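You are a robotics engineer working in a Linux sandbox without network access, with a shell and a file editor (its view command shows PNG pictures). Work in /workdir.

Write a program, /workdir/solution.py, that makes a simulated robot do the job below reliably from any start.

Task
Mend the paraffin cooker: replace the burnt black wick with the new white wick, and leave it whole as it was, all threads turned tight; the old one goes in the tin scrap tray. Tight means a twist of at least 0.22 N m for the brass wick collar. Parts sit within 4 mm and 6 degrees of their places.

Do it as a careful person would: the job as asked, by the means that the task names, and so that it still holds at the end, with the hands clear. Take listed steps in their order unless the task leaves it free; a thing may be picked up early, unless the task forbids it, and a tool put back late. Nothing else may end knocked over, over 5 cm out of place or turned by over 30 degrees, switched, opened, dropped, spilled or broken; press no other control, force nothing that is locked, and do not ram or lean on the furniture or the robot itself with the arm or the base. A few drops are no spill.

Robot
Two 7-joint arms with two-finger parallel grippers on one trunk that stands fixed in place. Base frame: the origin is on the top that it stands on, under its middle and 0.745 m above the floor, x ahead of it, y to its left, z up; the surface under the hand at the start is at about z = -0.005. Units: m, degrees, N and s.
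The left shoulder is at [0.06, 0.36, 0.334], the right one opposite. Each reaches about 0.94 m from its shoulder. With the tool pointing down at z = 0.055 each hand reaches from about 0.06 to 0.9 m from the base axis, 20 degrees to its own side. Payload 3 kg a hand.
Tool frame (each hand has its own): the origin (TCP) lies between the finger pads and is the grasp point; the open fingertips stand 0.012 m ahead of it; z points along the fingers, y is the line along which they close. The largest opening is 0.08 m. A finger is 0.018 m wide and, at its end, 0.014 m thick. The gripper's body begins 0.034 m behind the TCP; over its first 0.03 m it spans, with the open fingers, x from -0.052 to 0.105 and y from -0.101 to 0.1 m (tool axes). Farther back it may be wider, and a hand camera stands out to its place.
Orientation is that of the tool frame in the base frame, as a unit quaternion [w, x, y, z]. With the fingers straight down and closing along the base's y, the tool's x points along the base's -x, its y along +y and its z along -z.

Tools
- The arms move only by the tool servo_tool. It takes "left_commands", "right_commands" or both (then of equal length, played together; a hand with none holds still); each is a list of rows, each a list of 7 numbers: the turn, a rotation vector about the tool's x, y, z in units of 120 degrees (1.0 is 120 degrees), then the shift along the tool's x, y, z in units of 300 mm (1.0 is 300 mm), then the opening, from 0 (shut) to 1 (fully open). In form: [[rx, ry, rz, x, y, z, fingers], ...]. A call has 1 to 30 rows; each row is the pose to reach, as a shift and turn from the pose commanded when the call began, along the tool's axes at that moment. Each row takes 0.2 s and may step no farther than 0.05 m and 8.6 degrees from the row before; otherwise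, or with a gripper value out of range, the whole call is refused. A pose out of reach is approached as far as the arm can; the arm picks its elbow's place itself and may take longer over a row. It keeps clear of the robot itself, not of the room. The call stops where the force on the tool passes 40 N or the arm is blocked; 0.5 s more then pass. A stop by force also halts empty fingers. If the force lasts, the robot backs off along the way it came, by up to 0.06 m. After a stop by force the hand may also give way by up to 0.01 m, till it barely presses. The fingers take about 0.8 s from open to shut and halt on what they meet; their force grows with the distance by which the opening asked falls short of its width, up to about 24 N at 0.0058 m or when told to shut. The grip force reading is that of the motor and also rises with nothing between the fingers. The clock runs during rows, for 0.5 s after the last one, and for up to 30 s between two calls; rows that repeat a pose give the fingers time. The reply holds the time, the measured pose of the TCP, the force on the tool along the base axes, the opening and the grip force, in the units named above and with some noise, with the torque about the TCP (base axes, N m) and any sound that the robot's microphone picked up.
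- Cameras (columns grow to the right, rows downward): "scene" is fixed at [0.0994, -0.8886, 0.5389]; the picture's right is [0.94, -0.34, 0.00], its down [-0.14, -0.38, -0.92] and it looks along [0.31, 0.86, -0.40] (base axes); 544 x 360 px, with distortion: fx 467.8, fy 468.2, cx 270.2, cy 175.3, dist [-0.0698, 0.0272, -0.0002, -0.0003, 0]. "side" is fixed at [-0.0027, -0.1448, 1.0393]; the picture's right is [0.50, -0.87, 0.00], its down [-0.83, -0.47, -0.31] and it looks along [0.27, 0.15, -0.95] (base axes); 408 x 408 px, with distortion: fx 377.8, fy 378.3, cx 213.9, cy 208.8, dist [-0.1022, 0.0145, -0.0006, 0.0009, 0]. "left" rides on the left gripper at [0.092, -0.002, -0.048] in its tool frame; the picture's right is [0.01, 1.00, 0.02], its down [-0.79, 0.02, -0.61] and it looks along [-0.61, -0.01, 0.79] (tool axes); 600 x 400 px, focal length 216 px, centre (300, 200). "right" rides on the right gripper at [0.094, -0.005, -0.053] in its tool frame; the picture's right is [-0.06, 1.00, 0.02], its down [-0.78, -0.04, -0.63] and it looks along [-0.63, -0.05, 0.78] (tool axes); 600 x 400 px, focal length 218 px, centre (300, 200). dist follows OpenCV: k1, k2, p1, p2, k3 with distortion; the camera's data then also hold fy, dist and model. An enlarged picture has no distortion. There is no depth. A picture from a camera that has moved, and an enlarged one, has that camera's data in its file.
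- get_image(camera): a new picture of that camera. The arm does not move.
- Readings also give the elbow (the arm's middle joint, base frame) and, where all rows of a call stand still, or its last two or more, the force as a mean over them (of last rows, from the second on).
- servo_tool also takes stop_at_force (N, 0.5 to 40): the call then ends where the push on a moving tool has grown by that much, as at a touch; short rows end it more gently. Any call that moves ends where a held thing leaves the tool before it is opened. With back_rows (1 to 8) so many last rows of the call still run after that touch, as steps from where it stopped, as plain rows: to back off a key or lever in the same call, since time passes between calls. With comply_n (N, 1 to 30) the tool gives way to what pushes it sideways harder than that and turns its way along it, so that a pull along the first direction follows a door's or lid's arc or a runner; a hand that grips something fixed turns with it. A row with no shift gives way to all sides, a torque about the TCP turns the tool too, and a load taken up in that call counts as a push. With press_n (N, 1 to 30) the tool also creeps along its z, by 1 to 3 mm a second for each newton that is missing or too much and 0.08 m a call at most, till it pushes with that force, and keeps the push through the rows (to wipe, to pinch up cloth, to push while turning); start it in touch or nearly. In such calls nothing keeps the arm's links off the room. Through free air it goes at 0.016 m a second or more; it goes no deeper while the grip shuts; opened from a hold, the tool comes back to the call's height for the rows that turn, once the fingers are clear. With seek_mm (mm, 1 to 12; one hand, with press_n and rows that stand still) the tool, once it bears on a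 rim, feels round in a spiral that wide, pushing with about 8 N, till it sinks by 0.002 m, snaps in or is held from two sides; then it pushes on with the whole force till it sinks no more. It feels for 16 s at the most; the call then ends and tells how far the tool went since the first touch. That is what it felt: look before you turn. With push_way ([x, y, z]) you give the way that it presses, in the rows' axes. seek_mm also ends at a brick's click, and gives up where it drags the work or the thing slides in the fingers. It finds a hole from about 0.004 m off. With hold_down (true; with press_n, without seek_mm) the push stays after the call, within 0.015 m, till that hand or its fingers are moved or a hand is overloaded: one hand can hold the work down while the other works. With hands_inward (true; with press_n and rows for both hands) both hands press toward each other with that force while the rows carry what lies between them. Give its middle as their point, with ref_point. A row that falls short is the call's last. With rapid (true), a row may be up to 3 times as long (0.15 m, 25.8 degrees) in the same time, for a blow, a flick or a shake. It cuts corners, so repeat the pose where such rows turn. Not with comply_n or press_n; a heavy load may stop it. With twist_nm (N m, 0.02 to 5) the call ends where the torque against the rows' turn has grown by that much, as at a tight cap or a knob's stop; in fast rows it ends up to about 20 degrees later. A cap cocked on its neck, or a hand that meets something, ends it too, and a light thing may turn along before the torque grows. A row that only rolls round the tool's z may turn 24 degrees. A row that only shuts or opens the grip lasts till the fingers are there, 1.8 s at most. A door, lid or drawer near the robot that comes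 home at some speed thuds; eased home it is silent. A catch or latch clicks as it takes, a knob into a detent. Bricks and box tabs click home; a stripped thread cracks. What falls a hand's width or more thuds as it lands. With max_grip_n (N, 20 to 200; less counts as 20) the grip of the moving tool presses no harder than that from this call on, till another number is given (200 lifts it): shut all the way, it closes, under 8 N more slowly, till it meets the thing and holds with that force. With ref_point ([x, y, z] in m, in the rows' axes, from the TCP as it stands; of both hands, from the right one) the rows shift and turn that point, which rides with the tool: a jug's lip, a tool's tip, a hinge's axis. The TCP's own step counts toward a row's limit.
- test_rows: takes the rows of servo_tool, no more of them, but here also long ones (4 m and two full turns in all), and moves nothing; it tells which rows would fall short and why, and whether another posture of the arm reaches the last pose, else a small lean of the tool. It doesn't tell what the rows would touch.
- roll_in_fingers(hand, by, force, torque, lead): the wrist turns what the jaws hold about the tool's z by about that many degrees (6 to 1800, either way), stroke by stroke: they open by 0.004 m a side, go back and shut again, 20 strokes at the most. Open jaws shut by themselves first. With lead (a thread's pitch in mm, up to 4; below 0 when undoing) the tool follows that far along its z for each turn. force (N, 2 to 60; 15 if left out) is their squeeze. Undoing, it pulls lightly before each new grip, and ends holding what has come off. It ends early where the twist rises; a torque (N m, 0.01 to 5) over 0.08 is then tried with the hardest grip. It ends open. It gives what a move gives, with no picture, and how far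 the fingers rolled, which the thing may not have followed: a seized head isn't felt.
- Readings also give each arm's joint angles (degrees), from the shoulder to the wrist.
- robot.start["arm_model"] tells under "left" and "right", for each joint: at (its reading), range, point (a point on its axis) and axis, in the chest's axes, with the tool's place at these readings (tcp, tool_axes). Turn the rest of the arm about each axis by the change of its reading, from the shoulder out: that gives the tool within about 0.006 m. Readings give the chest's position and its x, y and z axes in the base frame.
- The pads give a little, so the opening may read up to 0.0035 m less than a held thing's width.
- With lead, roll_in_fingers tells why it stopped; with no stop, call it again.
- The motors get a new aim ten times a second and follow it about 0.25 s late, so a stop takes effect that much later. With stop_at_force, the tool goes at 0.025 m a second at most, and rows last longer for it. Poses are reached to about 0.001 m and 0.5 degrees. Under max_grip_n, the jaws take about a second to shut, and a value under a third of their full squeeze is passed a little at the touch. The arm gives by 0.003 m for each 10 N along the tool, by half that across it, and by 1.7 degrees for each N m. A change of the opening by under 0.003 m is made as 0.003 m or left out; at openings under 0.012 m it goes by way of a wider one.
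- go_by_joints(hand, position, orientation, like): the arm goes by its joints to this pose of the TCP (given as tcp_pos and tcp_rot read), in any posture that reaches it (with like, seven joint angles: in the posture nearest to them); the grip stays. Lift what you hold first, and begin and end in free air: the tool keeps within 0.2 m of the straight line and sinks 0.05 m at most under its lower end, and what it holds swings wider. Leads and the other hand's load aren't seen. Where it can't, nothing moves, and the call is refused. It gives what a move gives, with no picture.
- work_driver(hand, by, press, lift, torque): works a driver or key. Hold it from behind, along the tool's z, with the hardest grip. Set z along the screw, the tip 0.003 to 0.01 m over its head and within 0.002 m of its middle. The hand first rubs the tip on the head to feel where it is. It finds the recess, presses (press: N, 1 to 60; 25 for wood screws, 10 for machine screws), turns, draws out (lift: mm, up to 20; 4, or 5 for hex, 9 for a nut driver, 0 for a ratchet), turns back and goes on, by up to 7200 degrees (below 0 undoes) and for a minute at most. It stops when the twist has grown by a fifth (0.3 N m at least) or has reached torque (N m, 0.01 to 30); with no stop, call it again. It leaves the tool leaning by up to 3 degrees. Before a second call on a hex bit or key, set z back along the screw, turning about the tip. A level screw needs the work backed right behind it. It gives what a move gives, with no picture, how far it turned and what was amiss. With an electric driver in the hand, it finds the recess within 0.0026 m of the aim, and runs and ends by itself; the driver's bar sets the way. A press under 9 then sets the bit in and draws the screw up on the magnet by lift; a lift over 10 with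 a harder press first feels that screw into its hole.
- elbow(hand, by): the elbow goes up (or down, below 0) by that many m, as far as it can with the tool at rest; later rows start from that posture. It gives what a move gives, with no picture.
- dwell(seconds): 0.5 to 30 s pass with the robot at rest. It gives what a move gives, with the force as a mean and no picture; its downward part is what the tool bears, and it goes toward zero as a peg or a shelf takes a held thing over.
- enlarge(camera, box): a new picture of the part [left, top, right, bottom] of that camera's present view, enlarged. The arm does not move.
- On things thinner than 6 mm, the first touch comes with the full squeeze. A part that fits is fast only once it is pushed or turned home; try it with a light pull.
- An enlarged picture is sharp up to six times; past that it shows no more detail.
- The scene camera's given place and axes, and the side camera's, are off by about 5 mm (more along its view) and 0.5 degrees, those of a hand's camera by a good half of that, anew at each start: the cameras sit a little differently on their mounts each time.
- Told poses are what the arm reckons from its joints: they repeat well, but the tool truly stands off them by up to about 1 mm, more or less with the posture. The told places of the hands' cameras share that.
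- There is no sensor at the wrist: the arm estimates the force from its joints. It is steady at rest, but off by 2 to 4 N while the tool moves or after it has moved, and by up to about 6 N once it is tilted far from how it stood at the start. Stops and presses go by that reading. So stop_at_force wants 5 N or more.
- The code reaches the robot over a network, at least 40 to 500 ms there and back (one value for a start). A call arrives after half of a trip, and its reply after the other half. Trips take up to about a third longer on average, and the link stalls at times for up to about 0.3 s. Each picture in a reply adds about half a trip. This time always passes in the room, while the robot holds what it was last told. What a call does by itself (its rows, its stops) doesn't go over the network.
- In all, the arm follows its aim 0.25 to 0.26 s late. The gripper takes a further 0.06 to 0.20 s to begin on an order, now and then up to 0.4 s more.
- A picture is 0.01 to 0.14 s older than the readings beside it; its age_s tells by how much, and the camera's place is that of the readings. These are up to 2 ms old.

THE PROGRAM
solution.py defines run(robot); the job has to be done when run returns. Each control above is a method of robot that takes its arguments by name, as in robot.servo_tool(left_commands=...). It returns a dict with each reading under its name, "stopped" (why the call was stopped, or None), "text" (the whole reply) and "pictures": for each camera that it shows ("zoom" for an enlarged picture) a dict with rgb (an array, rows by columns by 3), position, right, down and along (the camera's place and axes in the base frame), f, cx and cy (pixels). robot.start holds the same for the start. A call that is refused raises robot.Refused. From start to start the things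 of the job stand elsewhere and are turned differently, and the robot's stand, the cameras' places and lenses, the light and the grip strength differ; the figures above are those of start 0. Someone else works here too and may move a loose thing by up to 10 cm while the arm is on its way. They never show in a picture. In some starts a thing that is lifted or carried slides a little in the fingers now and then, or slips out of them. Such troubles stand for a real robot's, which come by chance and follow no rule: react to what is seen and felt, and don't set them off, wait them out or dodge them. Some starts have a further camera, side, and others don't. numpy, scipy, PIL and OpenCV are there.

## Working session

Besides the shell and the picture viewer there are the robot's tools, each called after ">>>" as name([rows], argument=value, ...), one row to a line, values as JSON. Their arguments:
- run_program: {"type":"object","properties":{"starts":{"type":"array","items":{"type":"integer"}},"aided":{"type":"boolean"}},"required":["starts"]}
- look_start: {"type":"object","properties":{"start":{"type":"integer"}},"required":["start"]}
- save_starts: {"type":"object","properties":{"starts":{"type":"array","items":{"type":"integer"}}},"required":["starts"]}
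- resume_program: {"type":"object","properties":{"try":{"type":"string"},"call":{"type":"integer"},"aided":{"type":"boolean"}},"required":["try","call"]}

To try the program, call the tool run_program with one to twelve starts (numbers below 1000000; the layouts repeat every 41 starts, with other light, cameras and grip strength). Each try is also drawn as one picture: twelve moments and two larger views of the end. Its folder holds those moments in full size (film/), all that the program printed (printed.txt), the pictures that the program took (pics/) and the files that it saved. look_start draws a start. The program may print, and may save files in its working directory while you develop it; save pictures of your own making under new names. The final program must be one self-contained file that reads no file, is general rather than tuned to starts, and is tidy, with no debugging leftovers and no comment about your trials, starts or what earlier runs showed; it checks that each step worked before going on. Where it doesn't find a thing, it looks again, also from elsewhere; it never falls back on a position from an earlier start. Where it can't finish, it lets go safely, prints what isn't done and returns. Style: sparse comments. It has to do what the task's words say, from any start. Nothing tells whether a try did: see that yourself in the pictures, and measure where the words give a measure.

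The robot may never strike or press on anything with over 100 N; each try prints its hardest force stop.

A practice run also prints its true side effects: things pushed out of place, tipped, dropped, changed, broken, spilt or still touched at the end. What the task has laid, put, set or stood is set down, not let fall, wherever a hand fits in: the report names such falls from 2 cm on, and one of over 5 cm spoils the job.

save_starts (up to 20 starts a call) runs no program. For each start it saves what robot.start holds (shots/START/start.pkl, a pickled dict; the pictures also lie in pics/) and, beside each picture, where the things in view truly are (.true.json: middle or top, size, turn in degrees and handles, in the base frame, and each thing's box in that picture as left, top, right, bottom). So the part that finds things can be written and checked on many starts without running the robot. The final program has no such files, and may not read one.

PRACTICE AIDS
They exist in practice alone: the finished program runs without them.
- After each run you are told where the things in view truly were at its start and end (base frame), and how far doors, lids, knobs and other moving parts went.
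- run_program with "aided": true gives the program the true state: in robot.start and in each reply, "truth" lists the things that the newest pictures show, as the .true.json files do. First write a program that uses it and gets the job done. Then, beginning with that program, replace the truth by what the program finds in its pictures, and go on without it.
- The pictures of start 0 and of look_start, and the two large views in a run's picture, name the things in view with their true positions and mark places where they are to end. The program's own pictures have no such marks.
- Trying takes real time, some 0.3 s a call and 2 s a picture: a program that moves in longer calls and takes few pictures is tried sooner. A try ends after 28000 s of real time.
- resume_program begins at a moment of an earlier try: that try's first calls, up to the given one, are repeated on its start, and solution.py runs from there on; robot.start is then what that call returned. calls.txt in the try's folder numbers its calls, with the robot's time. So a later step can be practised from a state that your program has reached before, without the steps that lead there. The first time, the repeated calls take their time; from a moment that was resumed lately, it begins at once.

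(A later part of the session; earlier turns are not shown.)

```bash
cd /workdir && cat src/c_vision.py src/d_arm.py
```

```text
# ---------------------------------------------------------------- vision

def sample(image, uv):
    """Bilinear values at picture points of any shape; zero outside."""
    flat = np.clip(uv.reshape(-1, 2) - 0.5, -9, 9999).astype(np.float32)
    n = len(flat)
    flat = np.pad(flat, ((0, -n % 1024 + 1024 * (n == 0)), (0, 0))).reshape(-1, 1024, 2)
    values = cv2.remap(image, flat, None, cv2.INTER_LINEAR)
    return values.reshape(-1, *image.shape[2:])[:n].reshape(uv.shape[:-1] + image.shape[2:])


class View:
    """A hand camera's picture. fix, shared with the arm, shifts and turns the camera about the TCP."""

    def __init__(self, picture, hand, fix):
        self.rgb = picture["rgb"]
        self.f, self.centre = picture["f"], np.array([picture["cx"], picture["cy"]])
        told = np.eye(4)
        told[:3] = np.stack([picture[k] for k in ("right", "down", "along", "position")], 1)
        self.hand, self.fix, self.mount = hand, fix, inv(hand.pose) @ told
        self.tone = np.log(cv2.GaussianBlur(self.rgb.astype(np.float32), (0, 0), 1.0) + 25)
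        self.grain = float(np.median(norm(np.gradient(self.tone, axis=1)))) + 0.001
        self.fields, self.mask = {}, np.ones(self.rgb.shape[:2], np.float32)

    @property
    def pose(self):
        return self.hand.pose @ shift(*self.fix[:3]) @ turn(self.fix[3:]) @ self.mount

    @property
    def eye(self):
        return self.pose[:3, 3]

    def project(self, points):
        q = apply(inv(self.pose), points)
        return self.centre + self.f * q[..., :2] / np.maximum(q[..., 2:], 1e-3)

    def rays(self, uv):
        q = (uv - self.centre) / self.f
        return unit(np.concatenate([q, np.ones_like(q[..., :1])], -1) @ self.pose[:3, :3].T)

    def pixels(self, length, point):
        return self.f * length / max(apply(inv(self.pose), point)[2], 0.03)

    def shows(self, points, others=()):
        uv = self.project(points)
        seen = np.all((uv > 3) & (uv < np.array(self.rgb.shape[1::-1]) - 3), -1)
        for body in others:
            seen[seen] = ~body.hides(points[seen], self.eye)
        return seen

    def uncovered(self, others=(), level=0.0):
        """At a quarter of the picture's size: 1 where the table's plane would show."""
        rows, columns = self.rgb.shape[:2]
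        rays = self.rays(grid(np.arange(2, rows, 4), np.arange(2, columns, 4))[:, ::-1])
        points = self.eye + rays * (level - self.eye[2]) / np.minimum(rays[:, 2:], -0.1)
        mask = self.shows(points, (self.hand, *others)).reshape(len(range(2, rows, 4)), -1)
        return ndimage.binary_erosion(mask).astype(np.float32)

    def open(self):
        return self.uncovered()

    def outline(self, body, others=(), framed=True):
        """The body's visible edge points (its own axes) and their normals in the picture."""
        edges = body.shape.outline(body.local(self.eye))
        points = body.world(edges[:, :3])
        covers = () if body.shape is PADS else (body, self.hand, *others)
        edges = edges[self.shows(points, covers) if framed else ~body.hides(points, self.eye)]
        return edges, self.normals(body.world(edges[:, :3]), body.world(edges[:, :3] + edges[:, 3:]))[1]

    def without(self, bodies):
        """The same picture with the edges of known things wiped out."""
        view = copy.copy(self)
        view.fields, view.mask = {}, self.mask.copy()
        for body in bodies:
            edges = self.outline(body, bodies)[0]
            ends = [self.project(body.world(edges[:, :3] + s * edges[:, 3:])).astype(int).tolist() for s in (-3, 3)]
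            for a, b in zip(*ends):
                cv2.line(view.mask, a, b, 0, int(np.clip(self.pixels(0.002, body.middle), 3, 7)))
        return view

    def normals(self, points, onward):
        uv = self.project(points)
        along = unit(self.project(onward) - uv)
        return uv, along[..., ::-1] * [-1, 1]

    def field(self, blur):
        """Edge direction as a doubled angle, of length near 1 on a clear edge."""
        level = int(np.clip(np.round(2 * np.log2(max(blur, 0.7))), -1, 8))
        if level not in self.fields:
            sigma = 2 ** (level / 2)
            gy, gx = np.gradient(self.tone, axis=(0, 1))
            xx, yy, xy = (gx * gx).sum(2), (gy * gy).sum(2), (gx * gy).sum(2)
            field = np.dstack([xx - yy, 2 * xy]) * (self.mask / (xx + yy + (4 * self.grain) ** 2))[..., None]
            field = cv2.GaussianBlur(field, (0, 0), sigma) * np.hypot(1, sigma / 1.6)
            self.fields[level] = (field / np.maximum(norm(field), 1)[..., None]).astype(np.float32)
        return self.fields[level]

    def agreement(self, uv, normals, blur):
        field = sample(self.field(blur), uv)
        nx, ny = normals[..., 0], normals[..., 1]
        return field[..., 0] * (nx * nx - ny * ny) + field[..., 1] * 2 * nx * ny

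    def edges_near(self, uv, normals, reach):
        """The likeliest edge along each normal, and how far to trust it."""
        steps = np.arange(-np.ceil(2 * reach) - 2, np.ceil(2 * reach) + 3)
        line = uv[:, None] + steps[:, None] * normals[:, None]
        along = normals[:, None, ::-1] * [-1, 1]
        profile = sum(sample(self.tone, line + k * along) for k in (-2, 0, 2)) / 3
        slope = norm(profile[:, 2:] - profile[:, :-2]) / 2
        slope[np.any(profile[..., 0] < 3, 1)] = 0
        a, b, c = slope[:, :-2], slope[:, 1:-1], slope[:, 2:]
        clear = b ** 2 / (b ** 2 + (3 * self.grain) ** 2)
        worth = (b > a) * (b >= c) * clear * np.sqrt(b) * np.exp(-0.5 * (steps[2:-2] / reach) ** 2)
        i, k = np.arange(len(uv)), worth.argmax(1)
        a, b, c = a[i, k], b[i, k], c[i, k]
        offset = steps[2:-2][k] + np.clip(0.5 * (c - a) / np.maximum(2 * b - a - c, 1e-6), -0.5, 0.5)
        return uv + offset[:, None] * normals, clear[i, k] * (worth[i, k] > 0)


def pair_edges(view, bodies, others, reach):
    """Per body: model points, normals, the picture's edge points and their weights."""
    pairs = []
    for body in bodies:
        edges, normals = view.outline(body, [b for b in (*bodies, *others) if b is not body])
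        points = body.world(edges[:, :3])
        width = max(view.pixels(reach, points.mean(0)), 1.2) if len(points) else 1.2
        pairs.append((edges[:, :3], normals, *view.edges_near(view.project(points), normals, width), width))
    return pairs


def solve(views, build, x, spread, pairs, rounds=3):
    """Robust least squares on paired edges; spread is the prior width of each parameter about 0."""
    def misses(x):
        bodies = build(x)
        return np.concatenate([((view.project(body.world(p[0])) - p[2]) * p[1]).sum(1)
                               for view, row in zip(views, pairs) for body, p in zip(bodies, row)])

    trust = np.concatenate([p[3] for row in pairs for p in row])
    width = np.concatenate([np.full(len(p[3]), p[4] / 2) for row in pairs for p in row])
    for _ in range(rounds):
        r = misses(x)
        J = np.stack([(misses(x + d * 1e-3) - r) * 1e3 for d in np.diag(spread)], 1)
        w = trust / (1 + (r / width) ** 2) / (4 * width) ** 2
        x = x - spread * np.linalg.solve(J.T @ (w[:, None] * J) + np.eye(len(x)), J.T @ (w * r) + x / spread)
    build(x)
    return x


def refine(views, build, spread, others=(), reaches=(0.0015, 0.001, 0.0006, 0.0005), x=None):
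    """Adjust the parameters of build(x), a list of bodies, till their edges lie on the pictures'."""
    spread = np.array(spread, float)
    x = np.zeros(len(spread)) if x is None else x
    for reach in reaches:
        bodies = build(x)
        x = solve(views, build, x, spread, [pair_edges(v, bodies, others, reach) for v in views])
    return x


def match(views, body, others=(), tolerance=0.0004):
    """The share of the body's visible outline that the pictures bear out."""
    values, tolerance = [], 0.002 if body.shape is TRAY else tolerance
    for view in views:
        edges, normals = view.outline(body, others)
        points = body.world(edges[:, :3])
        if len(points):
            values.append(view.agreement(view.project(points), normals, view.pixels(tolerance, points.mean(0))))
    return float(np.concatenate(values).sum() / (sum(map(len, values)) + 5)) if values else 0.0


def match_moves(views, body, moves, tolerance, others=(), most=160):
    """match() for many small rigid moves of the body at once."""
    total, count = np.zeros(len(moves)), 5
    for view in views:
        edges, _ = view.outline(body, others)
        if not len(edges):
            continue
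        edges = edges[np.linspace(0, len(edges) - 1, min(most, len(edges))).astype(int)]
        ends = np.stack([body.world(edges[:, :3]), body.world(edges[:, :3] + edges[:, 3:])])
        blur = view.pixels(tolerance, ends[0].mean(0))
        for i in range(0, len(moves), 2000):
            moved = place(moves[i:i + 2000], ends[:, None])
            total[i:i + 2000] += view.agreement(*view.normals(*moved), blur).sum(1)
        count += len(edges)
    return total / count


def best_move(views, body, moves, tolerance, others=()):
    return body.at(moves[match_moves(views, body, moves, tolerance, others).argmax()] @ body.pose)


def slide(views, body, reaches, others=(), axes=np.eye(3), finest=0.0012):
    """The body shifted along the axes, within reaches, to where it matches best."""
    reaches = np.array(reaches, float)
    while reaches.max() > finest:
        step = np.clip(reaches.max() / 8, 0.0007, 0.005)
        body = best_move(views, body, shifts(grid(*[span(r, step) for r in reaches]) @ axes), 0.6 * step, others)
        reaches = np.minimum(reaches, 1.5 * step)
    return body


def swivel(views, body, reach, others=(), step=1.5):
    """The body turned about its own axis to where it matches best."""
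    sectors = span(max(reach - 15, 0), 30)
    moves = body.pose @ turns("z", span(min(reach, 15), step)) @ inv(body.pose)
    tries = [best_move(views, body.at(body.pose @ rot("z", a)), moves, 0.001, others) for a in sectors]
    return max(tries, key=lambda b: match(views, b, others, 0.001))


def fit(views, body, spread, others=(), frame=None, **options):
    """The body with its pose refined; spread bounds the shifts and turns along the frame's axes."""
    frame = shift(*body.middle) if frame is None else frame

    def build(x):
        return [body.at(frame @ shift(*x[:3]) @ turn(x[3:]) @ inv(frame) @ body.pose)]

    return build(refine(views, build, np.maximum(spread, 1e-7), others, **options))[0]


# ---------------------------------------------------------------- arms

def facing(yaw, pitch=0.0):
    """Fingers down with the camera looking toward yaw; pitch raises the camera's side."""
    return rot("z", yaw) @ rot("y", 180 + pitch)


def eased(length):
    """Shares of a way of so many full-speed rows, starting and ending gently."""
    for n in itertools.count(1):
        speeds = np.minimum(np.minimum(np.arange(n), np.arange(n)[::-1]) * 0.4 + 0.2, 1)
        if speeds.sum() >= length:
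            return np.cumsum(speeds) / speeds.sum()


class Arm:
    UPPER, FORE, CROOK, WRIST, HAND = 0.3266, 0.3928, 0.2116, 0.088, 0.207
    GIVE = 0.0003  # metres a newton, along the tool

    def __init__(self, robot, side, readings):
        self.robot, self.side, self.readings = robot, side, readings
        model = readings["arm_model"][side]
        self.shoulder = np.add(readings["chest position"], model["point"][0])
        self.sense = np.sign(model["axis"][0][2])
        self.mid_roll = np.mean(model["range"][6]) * np.sign(np.dot(model["axis"][6], model["tool_axes"][2]))
        self.aim, self.opening, self.fix = self.pose, WIDE, np.zeros(6)
        self.lens = self.call("get_image", camera=side)["pictures"][side]
        self.mount = self.view(self.lens).mount

    def call(self, name, **arguments):
        try:
            reply = getattr(self.robot, name)(**arguments)
        except self.robot.Refused as refusal:
            note('REFUSED', refusal)  #dev
            raise Again from refusal
        self.readings.update(reply)
        return reply

    def reading(self, name):
        return np.array(self.readings[f"{self.side}_{name}"], float)

    @property
    def pose(self):
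        T = shift(*self.reading("tcp_pos"))
        T[:3, :3] = Rotation.from_quat(np.roll(self.reading("tcp_rot"), -1)).as_matrix()
        return T

    @property
    def width(self):
        return float(self.reading("width"))

    @property
    def yaw(self):
        return self.polar(self.pose)[3]

    def posture(self, T):
        """Elbow, wrist, the last joint's roll and the slack in reach (m) at tool poses T."""
        z = T[..., :3, 2]
        flange = T[..., :3, 3] - self.HAND * z - self.shoulder
        hinge = unit(np.cross(UP, flange))
        for _ in range(5):
            out = unit(np.cross(z, hinge))
            wrist = flange - self.WRIST * out
            far, level = norm(wrist), unit(wrist * [1, 1, 0])
            fold = np.clip((self.UPPER ** 2 + far ** 2 - self.FORE ** 2) / (2 * self.UPPER * far), -1, 1)
            rise = (np.arcsin(wrist[..., 2] / far) + np.arccos(fold))[..., None]
            elbow = self.UPPER * (level * np.cos(rise) + UP * np.sin(rise))
            side, line = np.cross(UP, level), unit(wrist - elbow)
            fore = line * np.cos(self.CROOK) + np.cross(side, line) * np.sin(self.CROOK)
            hinge = unit(np.cross(fore, z) + 1e-6 * side)
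            hinge *= np.sign(dot(hinge, side))[..., None]
        bend = np.degrees(np.arctan2(dot(np.cross(fore, z), side), dot(fore, z)))
        roll = wrap(np.degrees(np.arctan2(dot(T[..., :3, 1], out), -dot(T[..., :3, 0], out))) - self.mid_roll)
        slack = np.min([far - 0.225, 0.7 - far, (bend - 4) / 400, (150 - bend) / 400,
                        (152 - abs(roll)) / 1000, level[..., 0] + 0.5], 0)
        return elbow + self.shoulder, wrist + self.shoulder, roll, slack

    def links(self, poses):
        """Centres and radii of balls that cover the forearm, which bulges to its left, and the wrist."""
        elbow, wrist = self.posture(poses)[:2]
        flange, along = place(poses, np.outer([-0.13, -0.23, -self.HAND], UP)), poses[:, :3, 2]
        fore = np.linspace(elbow, wrist, 5, axis=1)
        bulge = fore[:, 3:] + 0.05 * unit(np.cross(flange[:, 2] - wrist, along))[:, None]
        return np.concatenate([fore, bulge, flange[:, :2]], 1), np.array([0.085] * 7 + [0.055, 0.06])

    def polar(self, T):
        """Radius and bearing from the shoulder, height, unwound yaw and the tool's lean."""
        p = T[:3, 3] - self.shoulder
        upright = T @ rot("y", 180)
        yaw = bearing([upright[0, 0] + upright[1, 1], upright[1, 0] - upright[0, 1]])
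        near = bearing(p) - self.posture(T)[2] - self.mid_roll
        return np.array([norm(p[:2]), bearing(p), p[2], near + wrap(yaw - near),
                         *turn_of(inv(facing(yaw)) @ T)[:2]])

    def between(self, a, b, shares, bulge=0.0):
        """Poses on the way from a to b, swinging round the shoulder."""
        qa, qb, poses = self.polar(a), self.polar(b), []
        for t in shares:
            r, angle, z, yaw, *lean = qa + t * (qb - qa)
            place = self.shoulder + (r + bulge * np.sin(np.pi * t)) * way(angle) + z * UP
            poses.append(shift(*place) @ facing(yaw) @ turn([*lean, 0]))
        return np.array(poses)

    def bodies(self, T):
        joints = 1000 * np.array([self.shoulder, *self.posture(T)[:2], *apply(T, np.outer([-0.22, -0.12], UP))])
        x, y, z = joints[0]
        links = Shape([(0, 135, z - 75, z + 70, x, y)], rods=list(zip(joints, joints[1:], (100, 90, 70, 55))), pace=9)
        return [Body(links), Body(HAND, T), Body(PADS, T)]

    def send(self, steps, **options):
        """Play rows of turns (degrees) and shifts (m). Returns why it stopped, if it did."""
        rows = [[*map(float, np.r_[s[:3] / 120, s[3:] / 0.3]), float(self.opening / WIDE)] for s in steps]
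        stopped = self.call("servo_tool", **{f"{self.side}_commands": rows}, **options)["stopped"]
        miss = inv(self.pose) @ self.aim @ shift(*steps[-1][3:]) @ turn(steps[-1][:3])
        share = 0 if stopped or apart(miss, np.eye(4)) > 0.003 else 0.6
        self.aim = self.pose @ shift(*share * miss[:3, 3]) @ turn(share * turn_of(miss))
        if self.opening == 0 and (self.width < 0.001 or "left the tool" in (stopped or "")):
            raise Lost
        return stopped

    def play(self, poses, **options):
        steps = inv(self.aim) @ poses
        stopped = self.send(np.hstack([turn_of(steps), steps[:, :3, 3]]), **options)
        return stopped or ("out of reach" if apart(self.pose, poses[-1]) > 0.008 else None)

    def move(self, goal, pace=0.036, bulge=0.0, rows=None, **options):
        """Go to goal at pace metres a row. Returns why it stopped, if it did.

        With rows, the way is through free air: after so many the elbow is set right, and a stop is backed away from.
        """
        start = self.aim
        if apart(self.pose, goal) < (0.003 if rows else 0.001):
            return None
        probe = self.between(start, goal, np.linspace(0, 1, 13), bulge)
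        steps = inv(probe[:-1]) @ probe[1:]
        length = 12 * max(norm(steps[:, :3, 3]).max() / pace, norm(turn_of(steps)).max() / 7.6)
        legs = int(length // (rows or 27)) + 1
        for leg in range(legs):
            poses = self.between(start, goal, (leg + eased(length / legs)) / legs, bulge)
            stopped = self.play(poses, **options)
            if stopped and rows:
                self.move(poses[max(np.argmin([apart(self.pose, T) for T in poses]) - 3, 0)], pace)
            if rows and length > 3:
                self.square_up()
            if stopped:
                return stopped

    def raise_elbow(self):
        if self.posture(self.pose)[0][2] - self.reading("elbow")[2] > 0.008:
            self.call("elbow", hand=self.side, by=0.3)

    def square_up(self):
        """The elbow drifts aside as the hand turns; bring it back to where posture() has it."""
        self.raise_elbow()
        like = self.reading("joint angles")
        if abs(like[2]) > 12:
            like[0], like[2] = self.sense * self.polar(self.pose)[1], 0
            with contextlib.suppress(Again):
                self.call("go_by_joints", hand=self.side, position=self.reading("tcp_pos").tolist(),
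                          orientation=self.reading("tcp_rot").tolist(), like=like.tolist())
            self.aim = self.pose

    def roll(self, degrees, pace, rise=0.0, push=0.0, **options):
        """Turn clockwise about the fingers' axis at pace degrees a row, bearing down with push newtons."""
        shares = np.linspace(0, 1, int(abs(degrees) / pace) + 2)[1:]
        steps = np.outer(np.r_[0, 0, shares, 1, 1] if push else shares, [0, 0, degrees, 0, 0, -rise])
        steps[:-1, 5] += push * self.GIVE
        stopped = self.send(steps, **options)
        if stopped and push:
            self.ease()
        return stopped

    def ease(self):
        """Stop bearing down."""
        self.play(shift(z=max(self.reading("ft_force")[2], 0) * self.GIVE) @ self.aim[None])

    def feel_way_in(self):
        self.send(np.zeros((4, 6)), press_n=7, seek_mm=3, push_way=(-self.aim[2, :3]).tolist())
        self.ease()

    def jaws(self, opening):
        self.opening = min(opening, WIDE)
        if self.send(np.zeros((1, 6))):
            self.send(np.zeros((1, 6)))

    def view(self, picture):
        return View(picture, Body(hand_shape(self.width), self.pose), self.fix)

    def look(self, points=None):
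        """A picture, enlarged to frame the points."""
        if points is not None:
            size = np.array(self.lens["rgb"].shape[1::-1])
            q = apply(inv(self.pose @ self.mount), points)
            uv = [self.lens["cx"], self.lens["cy"]] + self.lens["f"] * q[:, :2] / np.maximum(q[:, 2:], 0.01)
            lo, hi = np.clip(uv.min(0) - 12, 0, size), np.clip(uv.max(0) + 12, 0, size)
            extent = size * max(((hi - lo) / size).max(), 0.2)
            if extent[0] < 0.95 * size[0]:
                lo = np.clip((lo + hi - extent) / 2, 0, size - extent)
                box = [int(v) for v in (*lo, *(lo + extent))]
                return self.view(self.call("enlarge", camera=self.side, box=box)["pictures"]["zoom"])
        return self.view(self.call("get_image", camera=self.side)["pictures"][self.side])
```

```bash
cd /workdir && cat mk.sh dev/log.py dev/drop.py dev/ev.sh dev/ed.py dev/st.py dev/tp.py dev/t9.py; ls -d runs/* 2>/dev/null | tail -10; ls
```

```text
#!/bin/bash
cd /workdir
if [ "$1" = final ]; then cat src/*.py | grep -v '#dev' > solution.py; else cat src/*.py dev/log.py "$@" > solution.py; fi
python3 -m py_compile solution.py && wc -l solution.py; python3 dev/chk.py

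# ---- development logging
import pickle, time, traceback, os, builtins
LOG = {'n': 0, 'truth': {}}
_LOGF = open('log.txt', 'w', buffering=1)
np.set_printoptions(precision=3, suppress=True, linewidth=200)
def note(*a):
    builtins.print(*[round(float(x), 2) if isinstance(x, (float, np.floating)) else x for x in a], file=_LOGF)
def print(*a):
    note(*a); builtins.print(*a)
TRUE = {'pot stand': 'black pot stand', 'flame spreader': 'flame spreader', 'casing': 'orange burner casing', 'outer sleeve': 'flanged outer sleeve',
        'inner sleeve': 'narrow inner sleeve', 'collar': 'brass wick collar', 'burnt wick': 'burnt black wick', 'new wick': 'new white wick',
        'tank': 'green paraffin cooker tank', 'tray': 'tin scrap tray'}
def name_of(b):
    return None if b is None else getattr(b, 'name', None) or ('tray' if b.shape is TRAY else 'tank')
def off(name, b):
    t = LOG['truth'].get(TRUE.get(name))
    if not t or t['n'] < LOG['n']: return ''
    c = t.get('centre') or t['top']
    s = 'err %s' % np.round((b.middle[:2] - c[:2]) * 1000, 1)
    if 'foot_top_z' in t: s += ' z %.1f' % ((b.skin[:, 2].min() - t['foot_top_z'][0]) * 1000)
    if b.folds: s += ' yaw %.1f' % wrap(bearing(b.pose[:, 0]) - t['yaw'], 360 / b.folds)
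    s += ' tilt %s' % t.get('tilt')
    k = LOG['truth'].get(TRUE['collar'])
    if name == 'tank' and k and k['n'] >= LOG['n']: s += ' tankyaw %d rel %d cz %s' % (t['yaw'], wrap(k['yaw'] - t['yaw']), k.get('foot_top_z'))
    return s
def paint(view, body, others, col):
    if not hasattr(view, 'im'): view.im = np.ascontiguousarray((255 * (view.rgb[..., ::-1] / 255.) ** 0.65).astype('u1'))
    for u in view.project(body.world(view.outline(body, others)[0][:, :3])) - 0.5:
        cv2.circle(view.im, (int(u[0] * 16), int(u[1] * 16)), 8, col, -1, cv2.LINE_AA, 4)
    cv2.imwrite('o%03d.jpg' % view.n, view.im[::-1, ::-1])
def state(self, n):
    pickle.dump(dict(parts=[(p.pose, p.seated, p.yaw) for p in self.parts], flags=[(p.away, p.awkward) for p in self.parts], shunned=[(a.side, T) for a, T in self.shunned],
                     more=dict(heading=self.heading, tight=self.tight, screwed=self.screwed), tank=self.tank.pose, scale=self.tank.scale, tray=self.tray.pose, trayscale=self.tray.scale,
                     leaflet=(self.leaflet.pose, self.leaflet.scale), edges=self.edges, load=name_of(self.load), grip=self.grip,
                     arm=self.arm.side, fix=[a.fix for a in self.arms], readings={k: v for k, v in self.arm.readings.items() if k != 'pictures'}), open('s%03d.pkl' % n, 'wb'))
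def seen(self, view, first, whole, found, mark, others):
    note('  see v%d' % view.n, name_of(first), 'm', mark, 'moved', np.round((found.pose - whole.pose)[:2, 3] * 1000, 1), turn_of(inv(whole.pose) @ found.pose)[2], off(name_of(first), found))
    paint(view, found, others, (0, 255, 255)); state(self, view.n)
def held(self, view, found, mark, kept):
    a, b = inv(self.arm.pose) @ found.pose, inv(self.grip)
    note('  held v%d' % view.n, 'm', mark, 'slip' if kept else 'SLIP', np.round((a - b)[:3, 3] * 1000, 1), np.round(turn_of(a @ inv(b)), 1), off(found.name, found))
    paint(view, found, self.covers(self.load), (255, 255, 0)); state(self, view.n)
def confirmed(self, body, views, found, mark):
    note('  confirm', name_of(body), [v.n for v in views], 'm', mark, np.round(found.middle * 1000), 'tilt', round(tilt(found.pose)), 'scale', float(found.scale), off(name_of(body), found))
    for v in views: paint(v, found, self.whole(body)[1], (0, 255, 255))
    if views: state(self, views[-1].n)
def searched(body, views, guesses):
    note('search', name_of(body), 'v%d-%d' % (views[0].n, views[-1].n), [(round(m, 2), np.round(g.middle * 1000).astype(int).tolist(), round(tilt(g.pose))) for m, g in guesses[:3]], round(time.process_time()))
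def again(self, part, event):
    where = [f.name for f in traceback.extract_tb(event.__traceback__)][1:]
    note('Again', part.name, type(event).__name__, [name_of(b) for b in event.args], '/'.join(w for w in where[1:] if w[0] != '_'), round(self.arm.readings['clock']))
_call, _view, _send = Arm.call, Arm.view, Arm.send
def _call2(self, name, **a):
    r = _call(self, name, **a)
    t = r.get('truth') or []
    if isinstance(t, dict): t = t.get('things', [])
    if r.get('pictures'):
        for x in t: LOG['truth'][x['name']] = dict(x, n=LOG['n'] + 1)
    ex = [l for l in r['text'].split('\n') if not l.startswith(('left_', 'right_', 'chest', 'clock', 'truth', 'stops so')) and not (l.startswith("['stops so") and len(l) < 50) and 'allow a turn' not in l]
    if ex and name not in ('get_image', 'enlarge'): note('      !', ' | '.join(l.split('; the commanded')[0] for l in ex))
    return r
def _view2(self, picture):
    v = _view(self, picture)
    LOG['n'] += 1; v.n = LOG['n']
    d = {k: w for k, w in picture.items() if k != 'rgb'}
    d.update(jpg=cv2.imencode('.png', picture['rgb'][..., ::-1])[1], side=self.side, pose=self.pose, width=self.width,
             fix=self.fix.copy(), T=dict(LOG['truth']), clock=self.readings['clock'])
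    pickle.dump(d, open('v%03d.pkl' % v.n, 'wb'))
    return v
def _send2(self, steps, **o):
    try:
        return _send(self, steps, **o)
    finally:
        T = self.pose; q = self.polar(T); el, wr, roll, slack = self.posture(T)
        note('    %6.1f %s n%2d' % (self.readings['clock'], self.side[0], len(steps)), np.round(T[:3, 3] * 1000, 1), 'yaw %.1f lean %.1f %.1f' % (q[3], q[4], q[5]),
             'F', self.reading('ft_force'), 'tz %.2f' % self.reading('torque')[2], 'w %.1f %.0f' % (self.width * 1000, self.reading('finger_force')),
             'el %.2f sl %.2f' % (norm(el - self.reading('elbow')), slack), ' '.join('%s=%s' % kv for kv in o.items() if kv[0] != 'push_way'))
Arm.call, Arm.view, Arm.send = _call2, _view2, _send2

# practice only: let parts go in mid-air to exercise the recovery
DROP = dict(left=None, done=set(), rng=None)
_take, _play = Mender.take, Arm.play
def _take3(self, part, grip):
    DROP['left'] = None
    _take(self, part, grip)
    if DROP['rng'] is None: DROP['rng'] = np.random.default_rng(int(abs(self.tank.pose[0, 3]) * 1e6))
    if part.name not in DROP['done'] and (not self.burnt.seated or DROP['rng'].random() < 0.5):
        DROP['left'], DROP['part'] = int(DROP['rng'].integers(2, 16)), part.name
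def _play3(self, poses, **o):
    if DROP['left'] is not None and self.opening == 0 and not o:
        if DROP['left'] < len(poses):
            k, DROP['left'] = DROP['left'], None
            DROP['done'].add(DROP['part'])
            steps = (inv(self.aim) @ poses)[:k + 3]
            rows = [[*map(float, np.r_[turn_of(s) / 120, s[:3, 3] / 0.3]), 0.0 if i < k else min((self.width + 0.008) / WIDE, 1.0)] for i, s in enumerate(steps)]
            self.call('servo_tool', **{self.side + '_commands': rows + rows[-1:] * 2})
            self.aim = self.pose
            note('DROP', DROP['part'], np.round(self.pose[:3, 3] * 1000))
            self.jaws(0)
        else:
            DROP['left'] -= len(poses)
    elif self.opening: DROP['left'] = None
    return _play(self, poses, **o)
Mender.take, Arm.play = _take3, _play3
#!/bin/bash
# events of a run
for r in "$@"; do echo "## $r"; grep -E '^DROP|^Again|confirm|AWKWARD|^Stopped|NO WAY|REFUSED|leant|passed its limit|FELT' /workdir/runs/$r/log.txt | grep -vE 'confirm (tray|new wick|burnt wick).* m 0.[6-9].* tilt [01] scale.*tilt (0|None)$' | sed 's/ scale [0-9.]*//; s/\[\([0-9]*\), [0-9, ]*\]/v\1/; s/\. / /g; s/  */ /g; s/carry\///; s/\/move\/play\/send//' | cut -c1-130; done
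def sub(p,a,b,n=1):
    p='/workdir/'+p; s=open(p).read(); assert s.count(a)>=1,(p,a); open(p,'w').write(s.replace(a,b) if n==0 else s.replace(a,b,n))
def between(p,a,b,new):
    p='/workdir/'+p; s=open(p).read(); i=s.index(a); j=s.index(b,i) if b else len(s); open(p,'w').write(s[:i]+new+s[j:])
A,B,C,D,E,F,G=['src/'+n+'.py' for n in ('a_geom','b_models','c_vision','d_arm','e_find','f_plan','g_job')]
# rebuild the bench from a logged state
from dv import *
def note(*a): print(*a)
def name_of(b): return None if b is None else getattr(b,'name',None) or ('tray' if b.shape is TRAY else 'tank')
class Fake(Arm):
    def __init__(s,side,rd):
        s.side=side; s.readings=rd; m=rd['arm_model'][side]; s.shoulder=np.add(rd['chest position'],m['point'][0])
        s.mid_roll=np.mean(m['range'][6])*np.sign(np.dot(m['axis'][6],m['tool_axes'][2])); s.opening=WIDE; s.sense=np.sign(m['axis'][0][2]); s.aim=s.pose
def bench(run,n=None):
    d=load(sorted(glob.glob('/workdir/runs/%s/s*.pkl'%run))[-1] if n is None else '/workdir/runs/%s/s%03d.pkl'%(run,n))
    b=Mender([Fake(h,d['readings']) for h in ('left','right')])
    for x in (b.tank,b.fittings): x.pose=d['tank']; x.scale=d['scale']
    for p,(T,seated,yaw) in zip(b.parts,d['parts']): p.pose,p.seated,p.yaw,p.scale=T,seated,yaw,d['scale']
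    b.tray.pose,b.tray.scale=d['tray'],d['trayscale']; b.leaflet=Body(LEAFLET,*d['leaflet']); b.edges=d['edges']
    b.load=next((p for p in b.parts if p.name==d['load']),None); b.grip=d['grip']; b.arm=[a for a in b.arms if a.side==d['arm']][0]
    for k,(a,f) in enumerate(zip(b.arms,d['fix'])):
        a.fix=f; a.idle=a.bodies(a.pose); a.mount=getview('/workdir/runs/%s/v%03d.pkl'%(run,k+1)).mount
    for p,f in zip(b.parts,d.get('flags',())): p.away,p.awkward=f
    b.shunned=[(b.arms[h=='right'],T) for h,T in d.get('shunned',())]; b.__dict__.update(d.get('more',{}))
    return b
def why(b,arm,T,opening,but=None,laden=False):
    cloud=hand_points(opening)
    if laden: cloud=np.vstack([cloud,b.load.at(inv(b.grip)).skin])
    poses=T[None]; points=place(poses,cloud); elbow,wrist,roll,sl=arm.posture(poses)
    links,girth=arm.links(poses)
    r=[(b.inside(points,OVERHANG).min(),'wall'),((b.inside(links,OVERHANG)-girth).min(),'wallL'),(sl[0],'slack'),(points[...,2].min()-b.level,'table')]
    names={id(v):k for k,v in globals().items() if isinstance(v,Shape)}
    for body,berth in b.obstacles(but)+[(x,0.02) for o in b.arms if o is not arm for x in o.idle]:
        nm=names.get(id(body.shape),'arm'); g=body.gap(points)[0]; r.append((g.min()-berth,nm+str((cloud[g.argmin()]*1000).round().astype(int))))
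        g=(body.gap(links,0.15)-girth)[0]; r.append((g.min()-berth,nm+'L%d'%g.argmin()))
    return ' '.join('%s %.0f'%(n,v*1000) for v,n in sorted(r)[:3])
def topmap(b,txt='',k=330,mark=None):
    im=np.full((int(0.95*k),int(1.8*k),3),255,'u1'); P=lambda p:np.stack([(0.9-p[...,1])*k,(0.85-p[...,0])*k],-1).astype(np.int32)
    g=grid(np.arange(-0.1,0.85,0.003),np.arange(-0.89,0.9,0.003),[0]); u=P(g[b.inside(g)>0]); im[u[:,1].clip(0,im.shape[0]-1),u[:,0]]=225
    for x in (Body(MOUNTS),b.leaflet):
        for z,c in ((0.2,190),(0.1,170),(0.005,130)):
            u=P(g[x.gap(g+(b.level+z)*UP)<0]); im[u[:,1].clip(0,im.shape[0]-1),u[:,0]]=c
    for x in [b.tank,b.tray]+b.parts:
        h=cv2.convexHull(P(x.skin)); cv2.polylines(im,[h],True,(0,0,255) if x is mark else (0,90,0),1+(x is mark))
        if x in b.parts and not x.seated: cv2.putText(im,x.name[:2],tuple(P(x.middle)+[-7,4]),0,0.35,(160,0,0),1)
    cv2.putText(im,txt,(4,14),0,0.5,(0,0,0),1); cv2.rectangle(im,(0,0),im.shape[1::-1],(0,0,0),1); return im
# planner harness: teleporting simulation with disturbances
from st import *
RUNS='021_start0 021_start1 021_start2 024_start3 021_start4 021_start5 022_start6 022_start7 021_start8 022_start9 025_start10 025_start11 024_start12 025_start14 022_start15 025_start16 025_start21 025_start22 025_start23 025_start36'.split()
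def fresh(run):
    fs=sorted(glob.glob('/workdir/runs/%s/s*.pkl'%run))
    for f in fs:
        b=bench(run,int(f[-7:-4]))
        if b.wick.pose[2,3]>-0.5 and b.tray.pose[2,3]>-0.5 and tilt(b.wick.pose)<0.1 and b.wick.nearest(b.covers(b.wick))>-0.002: break
    b.wick.pose=b.wick.rested(b.level).pose
    for a in b.arms: a.idle=a.bodies(shift(*a.shoulder+[0.2,0.22*np.sign(a.shoulder[1]),0.26])@facing(0))
    for a in b.arms: a.idle=a.bodies(b.resting_pose(a))
    b.shunned=[]; b.load=b.grip=None
    for p in b.parts[:7]: p.seated,p.away,p.awkward,p.pose=True,False,False,b.seat(p)
    b.book(); return b
def step(b,part,base):
    m,t,arm,grip,goal=b.choose(part,base); b.arm=arm
    m.seated,m.away=t is b.tank,t is (b.tray if m is b.burnt else None); m.pose=b.seat(m) if m.seated else goal
    if t is None: m.pose=m.rested(b.level).pose; m.places.append(m.middle)
    return '%s%s%s%d'%('' if m is part else m.name[:3]+':',arm.side[0].upper() if m.awkward else arm.side[0],'>' if t else '_',round(tilt(goal))),m is part and t is base and (base is not None or tilt(m.pose)<1)
def bring(b,part,base,most=6):
    s=[]
    try:
        for _ in range(most):
            x,done=step(b,part,base); s.append(x)
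            if done: return ''.join(s),True
    except Trouble: s.append('!')
    return ''.join(s)+'FAIL',False
def save(b): return [(p.pose,p.seated,p.away,p.awkward,list(p.places)) for p in b.parts],b.arm
def restore(b,s):
    for p,x in zip(b.parts,s[0]): p.pose,p.seated,p.away,p.awkward=x[:4]; p.places=list(x[4])
    b.arm=s[1]
def disturb(b,p,rng,tl=0,far=0.1):
    for _ in range(200):
        T=shift(*p.middle[:2],b.level)@shift(*rng.uniform(0.04,far)*way(rng.uniform(0,360)))@p.laid((rot('z',rng.uniform(0,360))@rot('x',tl)@rot('z',45 if p is b.stand else 35))[None])[0]
        q=p.at(T)
        if q.nearest([x.solid if x in b.parts else x for x in b.covers(p)])>0.008 and b.inside(q.skin).min()>0.005: p.pose=T; return
if __name__=='__main__':
    rng=np.random.default_rng(1)
    for run in RUNS[int(sys.argv[1])::int(sys.argv[2])]:
        b=fresh(run); t0=time.time(); out=[]
        for p in b.parts[:6]: out.append(bring(b,p,None)[0])
        gaps=[round(100*min(x.gap(p.middle[None],0.4)[0] for x,_ in b.obstacles(p))) for p in b.parts[:6]]
        out.append(bring(b,b.burnt,b.tray)[0]); out=[''.join(o[0] if len(o)==3 else o for o in out),str(gaps),'%.0fs'%(time.time()-t0)]
        for p in [b.wick]+b.parts[5::-1]:
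            s=save(b); r=[]
            for k in range(5 if p in (b.wick,b.collar) else 3 if p is b.parts[4] else 2):
                disturb(b,p,rng,90*(p is b.parts[4])); s2=save(b); r.append(bring(b,p,b.tank,4)[0])
                if 'FAIL' in r[-1]: restore(b,s2); pickle.dump((run,s2[0],b.parts.index(p),r[-1]),open('/tmp/fail_%s_%s%d.pkl'%(run[9:],p.name[:3],k),'wb'))
                restore(b,s)
            r.append(bring(b,p,b.tank)[0]); r=[x for x in r if x not in ('l>0','r>0','L>0','R>0')]
            p.seated,p.away,p.pose=True,False,b.seat(p)
            if r: out.append(p.name[:3]+' '+','.join(r))
        print(run[9:],' '.join(out),'%.0fs'%(time.time()-t0),flush=True)
from tp import *
rng=np.random.default_rng(int(sys.argv[1]))
for run in RUNS[int(sys.argv[1])::30]:
    b=fresh(run)
    for p in b.parts[:6]: bring(b,p,None)
    bring(b,b.burnt,b.tray)
    for p in [b.wick]+b.parts[5::-1]:
        s=save(b); r=[]
        for tl in p.rests[1:]:
            t0=time.time(); disturb(b,p,rng,tl,0.06); r.append('%d: %s %.0fs'%(tl,bring(b,p,b.tank,4)[0],time.time()-t0)); restore(b,s)
        p.seated,p.away,p.pose=True,False,b.seat(p)
        print(run[9:],p.name,' | '.join(r),flush=True)
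runs/030_start31
runs/030_start32
runs/031_start28
runs/031_start31
runs/031_start33
runs/031_start34
runs/031_start35
runs/031_start37
runs/031_start38
runs/031_start39
__pycache__
dev
mk.sh
mont.py
pics
runs
shots
solution.py
src
start0
top.py
tr.py
v
```

```bash
cd /workdir && grep -n -A28 '^== pot stand' runs/031_start28/log.txt | cut -c1-190 | head -50; echo; grep -n -A22 '^== pot stand' runs/031_start39/log.txt | cut -c1-190 | head -40
```

```text
32:== pot stand None right 28 [ 0.495 -0.575]  0 -> 0 63
33-     145.1 r n 6 [316.2 113.6 206.7] yaw 164.8 lean -0.1 36.0 F [ 1.2 -0.5 -1.8] tz -0.05 w 80.0 0 el 0.01 sl 0.09 
34-     149.3 r n18 [ 249.4 -218.1  215.2] yaw 49.2 lean 0.1 27.8 F [-1.1  1.2 -0.2] tz 0.12 w 80.0 0 el 0.02 sl 0.05 
35-  see v19 tank m 0.76 moved [ 0.2 -0.2] 0.06 err [0.3 0.4] z -0.1 yaw 0.3 tilt 0 tankyaw -131 rel 0 cz [0.05, 0.069]
36-     151.5 r n 1 [ 249.5 -218.   214.7] yaw 49.2 lean -0.0 27.9 F [-1.   1.4 -0.5] tz 0.07 w 18.7 0 el 0.02 sl 0.05 
37-     153.1 r n 5 [ 249.6 -217.7  204.9] yaw 49.2 lean 0.1 27.9 F [0.  0.6 0.7] tz -0.02 w 18.7 0 el 0.02 sl 0.05 stop_at_force=9
38-     155.5 r n 9 [ 248.8 -218.   175.6] yaw 48.8 lean -0.4 28.3 F [ 0.4  0.6 -0.9] tz 0.06 w 18.7 0 el 0.01 sl 0.04 stop_at_force=9
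39-     156.8 r n 1 [ 248.9 -218.   175.6] yaw 48.8 lean -0.2 28.2 F [ 0.8  0.7 -0.8] tz 0.11 w 3.7 20 el 0.01 sl 0.04 
40-      ! stopped in row 9 (right hand): the held thing left the tool
41-     158.9 r n18 [ 248.3 -217.5  210.8] yaw 48.8 lean -0.3 28.2 F [ 0.8 -0.5 -1.6] tz -0.30 w 0.0 16 el 0.02 sl 0.05 stop_at_force=25
42-Again pot stand Lost [] carry/take/creep/move/play/send 159
43-     159.9 r n 1 [ 248.2 -217.6  210.6] yaw 48.8 lean -0.3 28.2 F [ 0.7 -0.5 -1.6] tz -0.28 w 19.0 0 el 0.02 sl 0.05 
44-     161.7 r n 6 [ 248.1 -217.7  260.3] yaw 48.7 lean -0.3 28.2 F [ 0.5 -0.4 -0.7] tz -0.20 w 19.0 0 el 0.02 sl 0.07 
45-     163.1 r n 1 [ 248.3 -217.6  260.1] yaw 48.8 lean -0.2 28.2 F [ 0.6 -0.5 -0.6] tz -0.17 w 80.0 0 el 0.02 sl 0.07 
46-     164.9 r n 6 [ 293.5 -141.6  178.6] yaw 60.5 lean -0.9 36.2 F [-2.5 -4.9 10.3] tz -0.06 w 80.0 0 el 0.00 sl 0.12 
47-     165.7 r n 1 [ 293.4 -141.2  178.7] yaw 60.3 lean -0.8 35.9 F [-4.2 -5.6 18.4] tz 0.09 w 80.0 0 el 0.00 sl 0.12 
48-     169.5 r n15 [ 320.8 -221.7  173.2] yaw -29.8 lean -0.3 34.6 F [-2.7  2.7  1.4] tz 0.15 w 80.0 0 el 0.02 sl 0.08 
49-     171.4 r n 1 [ 321.  -221.3  176.2] yaw -29.7 lean 0.5 35.8 F [-2.4  0.3 -0.2] tz 0.06 w 79.8 0 el 0.01 sl 0.08 
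50-     174.8 r n13 [ 283.9 -177.2  179.1] yaw 44.8 lean -0.1 36.0 F [5.3 2.4 5.3] tz -0.45 w 78.8 0 el 0.00 sl 0.11 
51-     178.0 r n13 [ 231.8 -148.1  173.4] yaw 120.1 lean 0.0 36.4 F [3.2 0.2 0.7] tz -0.11 w 79.6 0 el 0.03 sl 0.04 
52-     179.8 r n 1 [ 234.2 -145.7  175.9] yaw 120.1 lean 0.0 36.4 F [ 2.4 -1.7  0.2] tz -0.13 w 79.9 0 el 0.02 sl 0.05 
53-search pot stand v20-22 [(0.09, [183, -25, 64], 0), (0.07, [268, 12, 64], 0), (0, [425, -276, 64], 0)] 79
54-search pot stand v20-22 [(0.18, [266, -408, 65], 180), (0.09, [183, -25, 64], 0), (0.07, [268, 12, 64], 0)] 97

32:== pot stand None right 28 [ 0.22 -0.6 ]  0 -> 0 61
33-     149.6 r n17 [265.6   5.9 393.8] yaw 105.8 lean -0.1 -0.1 F [0.5 1.4 1.3] tz -0.05 w 80.2 0 el 0.00 sl 0.15 
34-     152.8 r n13 [ 223.3 -198.6  215.2] yaw 31.7 lean -0.2 27.7 F [ 0.3  1.1 -0.7] tz -0.08 w 80.2 0 el 0.01 sl 0.04 
35-  see v19 tank m 0.68 moved [-0.2 -0.3] -0.14 err [-0.8  0.5] z -0.3 yaw -0.2 tilt 0 tankyaw -148 rel 0 cz [0.045, 0.066]
36-     155.0 r n 1 [ 223.5 -198.3  215.3] yaw 31.8 lean -0.2 28.1 F [ 0.4  0.5 -0.3] tz -0.09 w 19.4 0 el 0.00 sl 0.04 
37-     156.6 r n 5 [ 223.5 -198.3  205.3] yaw 31.8 lean -0.2 28.1 F [1.  1.6 0.5] tz 0.05 w 19.4 0 el 0.01 sl 0.04 stop_at_force=9
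38-     159.1 r n 9 [ 224.1 -198.3  175.8] yaw 31.7 lean 0.3 28.2 F [1.5 1.4 1.1] tz -0.02 w 19.4 0 el 0.00 sl 0.03 stop_at_force=9
39-     160.2 r n 1 [ 224.1 -198.4  175.8] yaw 31.8 lean 0.1 28.2 F [1.4 1.3 1.2] tz 0.03 w 3.8 26 el 0.00 sl 0.03 
40-      ! stopped in row 8 (right hand): the held thing left the tool
41-     162.4 r n18 [ 223.6 -199.4  204.6] yaw 31.7 lean 0.2 28.1 F [ 0.7  1.3 -0.7] tz -0.17 w 0.0 19 el 0.00 sl 0.04 stop_at_force=25
42-Again pot stand Lost [] carry/take/creep/move/play/send 162
43-     163.6 r n 1 [ 223.6 -199.4  204.6] yaw 31.7 lean 0.3 28.2 F [ 0.4  1.1 -0.7] tz -0.16 w 19.0 0 el 0.00 sl 0.04 
44-     165.4 r n 6 [ 223.5 -199.3  254.6] yaw 31.7 lean 0.2 28.1 F [ 1.6  1.3 -1.3] tz -0.24 w 19.0 0 el 0.00 sl 0.06 
45-     166.8 r n 1 [ 223.5 -199.3  254.4] yaw 31.7 lean 0.3 28.2 F [ 1.7  1.3 -1.2] tz -0.24 w 80.2 0 el 0.00 sl 0.06 
46-     168.7 r n 6 [ 309.5 -180.6  176.9] yaw 13.5 lean 3.0 36.1 F [-5.5 -7.9 29.3] tz -0.39 w 80.2 0 el 0.00 sl 0.09 
47-     170.3 r n 5 [ 240.2 -194.4  228. ] yaw 29.3 lean -2.6 28.8 F [1.1 1.8 0.5] tz -0.27 w 80.2 0 el 0.01 sl 0.06 
48-     173.6 r n13 [ 247.2 -121.2  177.9] yaw 103.7 lean 2.0 34.8 F [12.4  0.5 23.6] tz -0.48 w 80.2 0 el 0.01 sl 0.09 
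49-     175.2 r n 5 [ 241.6 -148.1  176.5] yaw 86.1 lean -2.3 35.9 F [ 2.4  0.5 -2.5] tz -0.22 w 80.2 0 el 0.01 sl 0.10 
50-     179.1 r n16 [ 337.  -171.9  222.4] yaw 180.2 lean 0.1 0.1 F [0.9 1.7 0.9] tz -0.06 w 80.2 0 el 0.09 sl 0.04 
51-      ! right hand out of reach, approached as far as the arm can: row 1
52-     185.7 r n17 [ 316.4 -197.8  196.5] yaw 74.9 lean -0.0 18.0 F [1.6 1.5 0.4] tz -0.13 w 80.2 0 el 0.04 sl 0.06 
53-     190.9 r n17 [ 297.4 -224.3  174.8] yaw -28.7 lean 0.4 35.8 F [ 2.7 -8.1 18.5] tz 0.91 w 80.2 0 el 0.00 sl 0.06 
54-     191.8 r n 1 [ 296.6 -224.   174.8] yaw -29.4 lean 0.3 35.6 F [  5.4 -10.1  33.9] tz 1.30 w 80.2 0 el 0.00 sl 0.06 
--
82:== pot stand None right 28 [ 0.22 -0.6 ]  4 -> 0 202
83-     278.5 l n10 [436.7 -22.1 348.4] yaw -152.6 lean 0.1 -0.1 F [0.  0.9 1.5] tz -0.18 w 80.2 0 el 0.00 sl 0.09 
84-     281.1 l n10 [479.5 176.9 430.7] yaw -94.8 lean 0.2 -0.0 F [1.2 0.9 1.5] tz 0.03 w 80.2 0 el 0.02 sl 0.13 
85-     284.9 l n10 [438.8 348.2 512. ] yaw -37.6 lean -0.0 -0.5 F [ 0.1 -0.9  1.2] tz -0.16 w 80.2 0 el 0.03 sl 0.14 
86-     287.5 l n10 [341.5 462.7 593.6] yaw 19.9 lean 0.0 0.0 F [ 0.2 -0.3 -0.6] tz -0.19 w 80.2 0 el 0.04 sl 0.11 
87-     292.2 r n20 [ 198.4 -217.6  217.2] yaw 29.7 lean 2.7 30.8 F [ 1.6  1.6 -0.7] tz -0.05 w 80.2 0 el 0.13 sl 0.03 
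88-      ! right hand out of reach, approached as far as the arm can: row 1
89-  see v26 pot stand m 0.47 moved [-1.3 -0.3] 0.41 err [-0.6 -2.4] z -4.0 yaw 0.5 tilt 0
90-     295.7 r n 1 [ 198.3 -217.7  216.9] yaw 29.6 lean 2.7 30.8 F [ 0.8  0.5 -0.9] tz -0.14 w 18.6 0 el 0.00 sl 0.03 
91-     297.3 r n 5 [ 197.3 -218.   207.5] yaw 30.2 lean 2.6 30.7 F [-0.2  0.6  0.6] tz -0.03 w 18.6 0 el 0.00 sl 0.02 stop_at_force=9
92-     299.7 r n 9 [ 198.8 -218.3  177.6] yaw 30.2 lean 2.6 30.7 F [0.7 0.9 0.4] tz 0.00 w 18.6 0 el 0.00 sl 0.01 stop_at_force=9
93-     300.7 r n 1 [ 198.9 -218.1  177.8] yaw 30.3 lean 2.0 30.7 F [0.9 1.7 1. ] tz -0.01 w 4.2 26 el 0.00 sl 0.01 
94-      ! stopped in row 9 (right hand): the held thing left the tool
95-     302.9 r n18 [ 198.7 -218.2  215. ] yaw 30.2 lean 2.7 30.6 F [ 2.9  2.2 -1.7] tz -0.16 w 0.0 21 el 0.00 sl 0.02 stop_at_force=25
96-Again pot stand Lost [] carry/take/creep/move/play/send 303
97-     303.9 r n 1 [ 198.7 -218.3  214.8] yaw 30.2 lean 2.6 30.7 F [ 2.7  2.5 -1.5] tz -0.13 w 19.0 0 el 0.00 sl 0.02 
```

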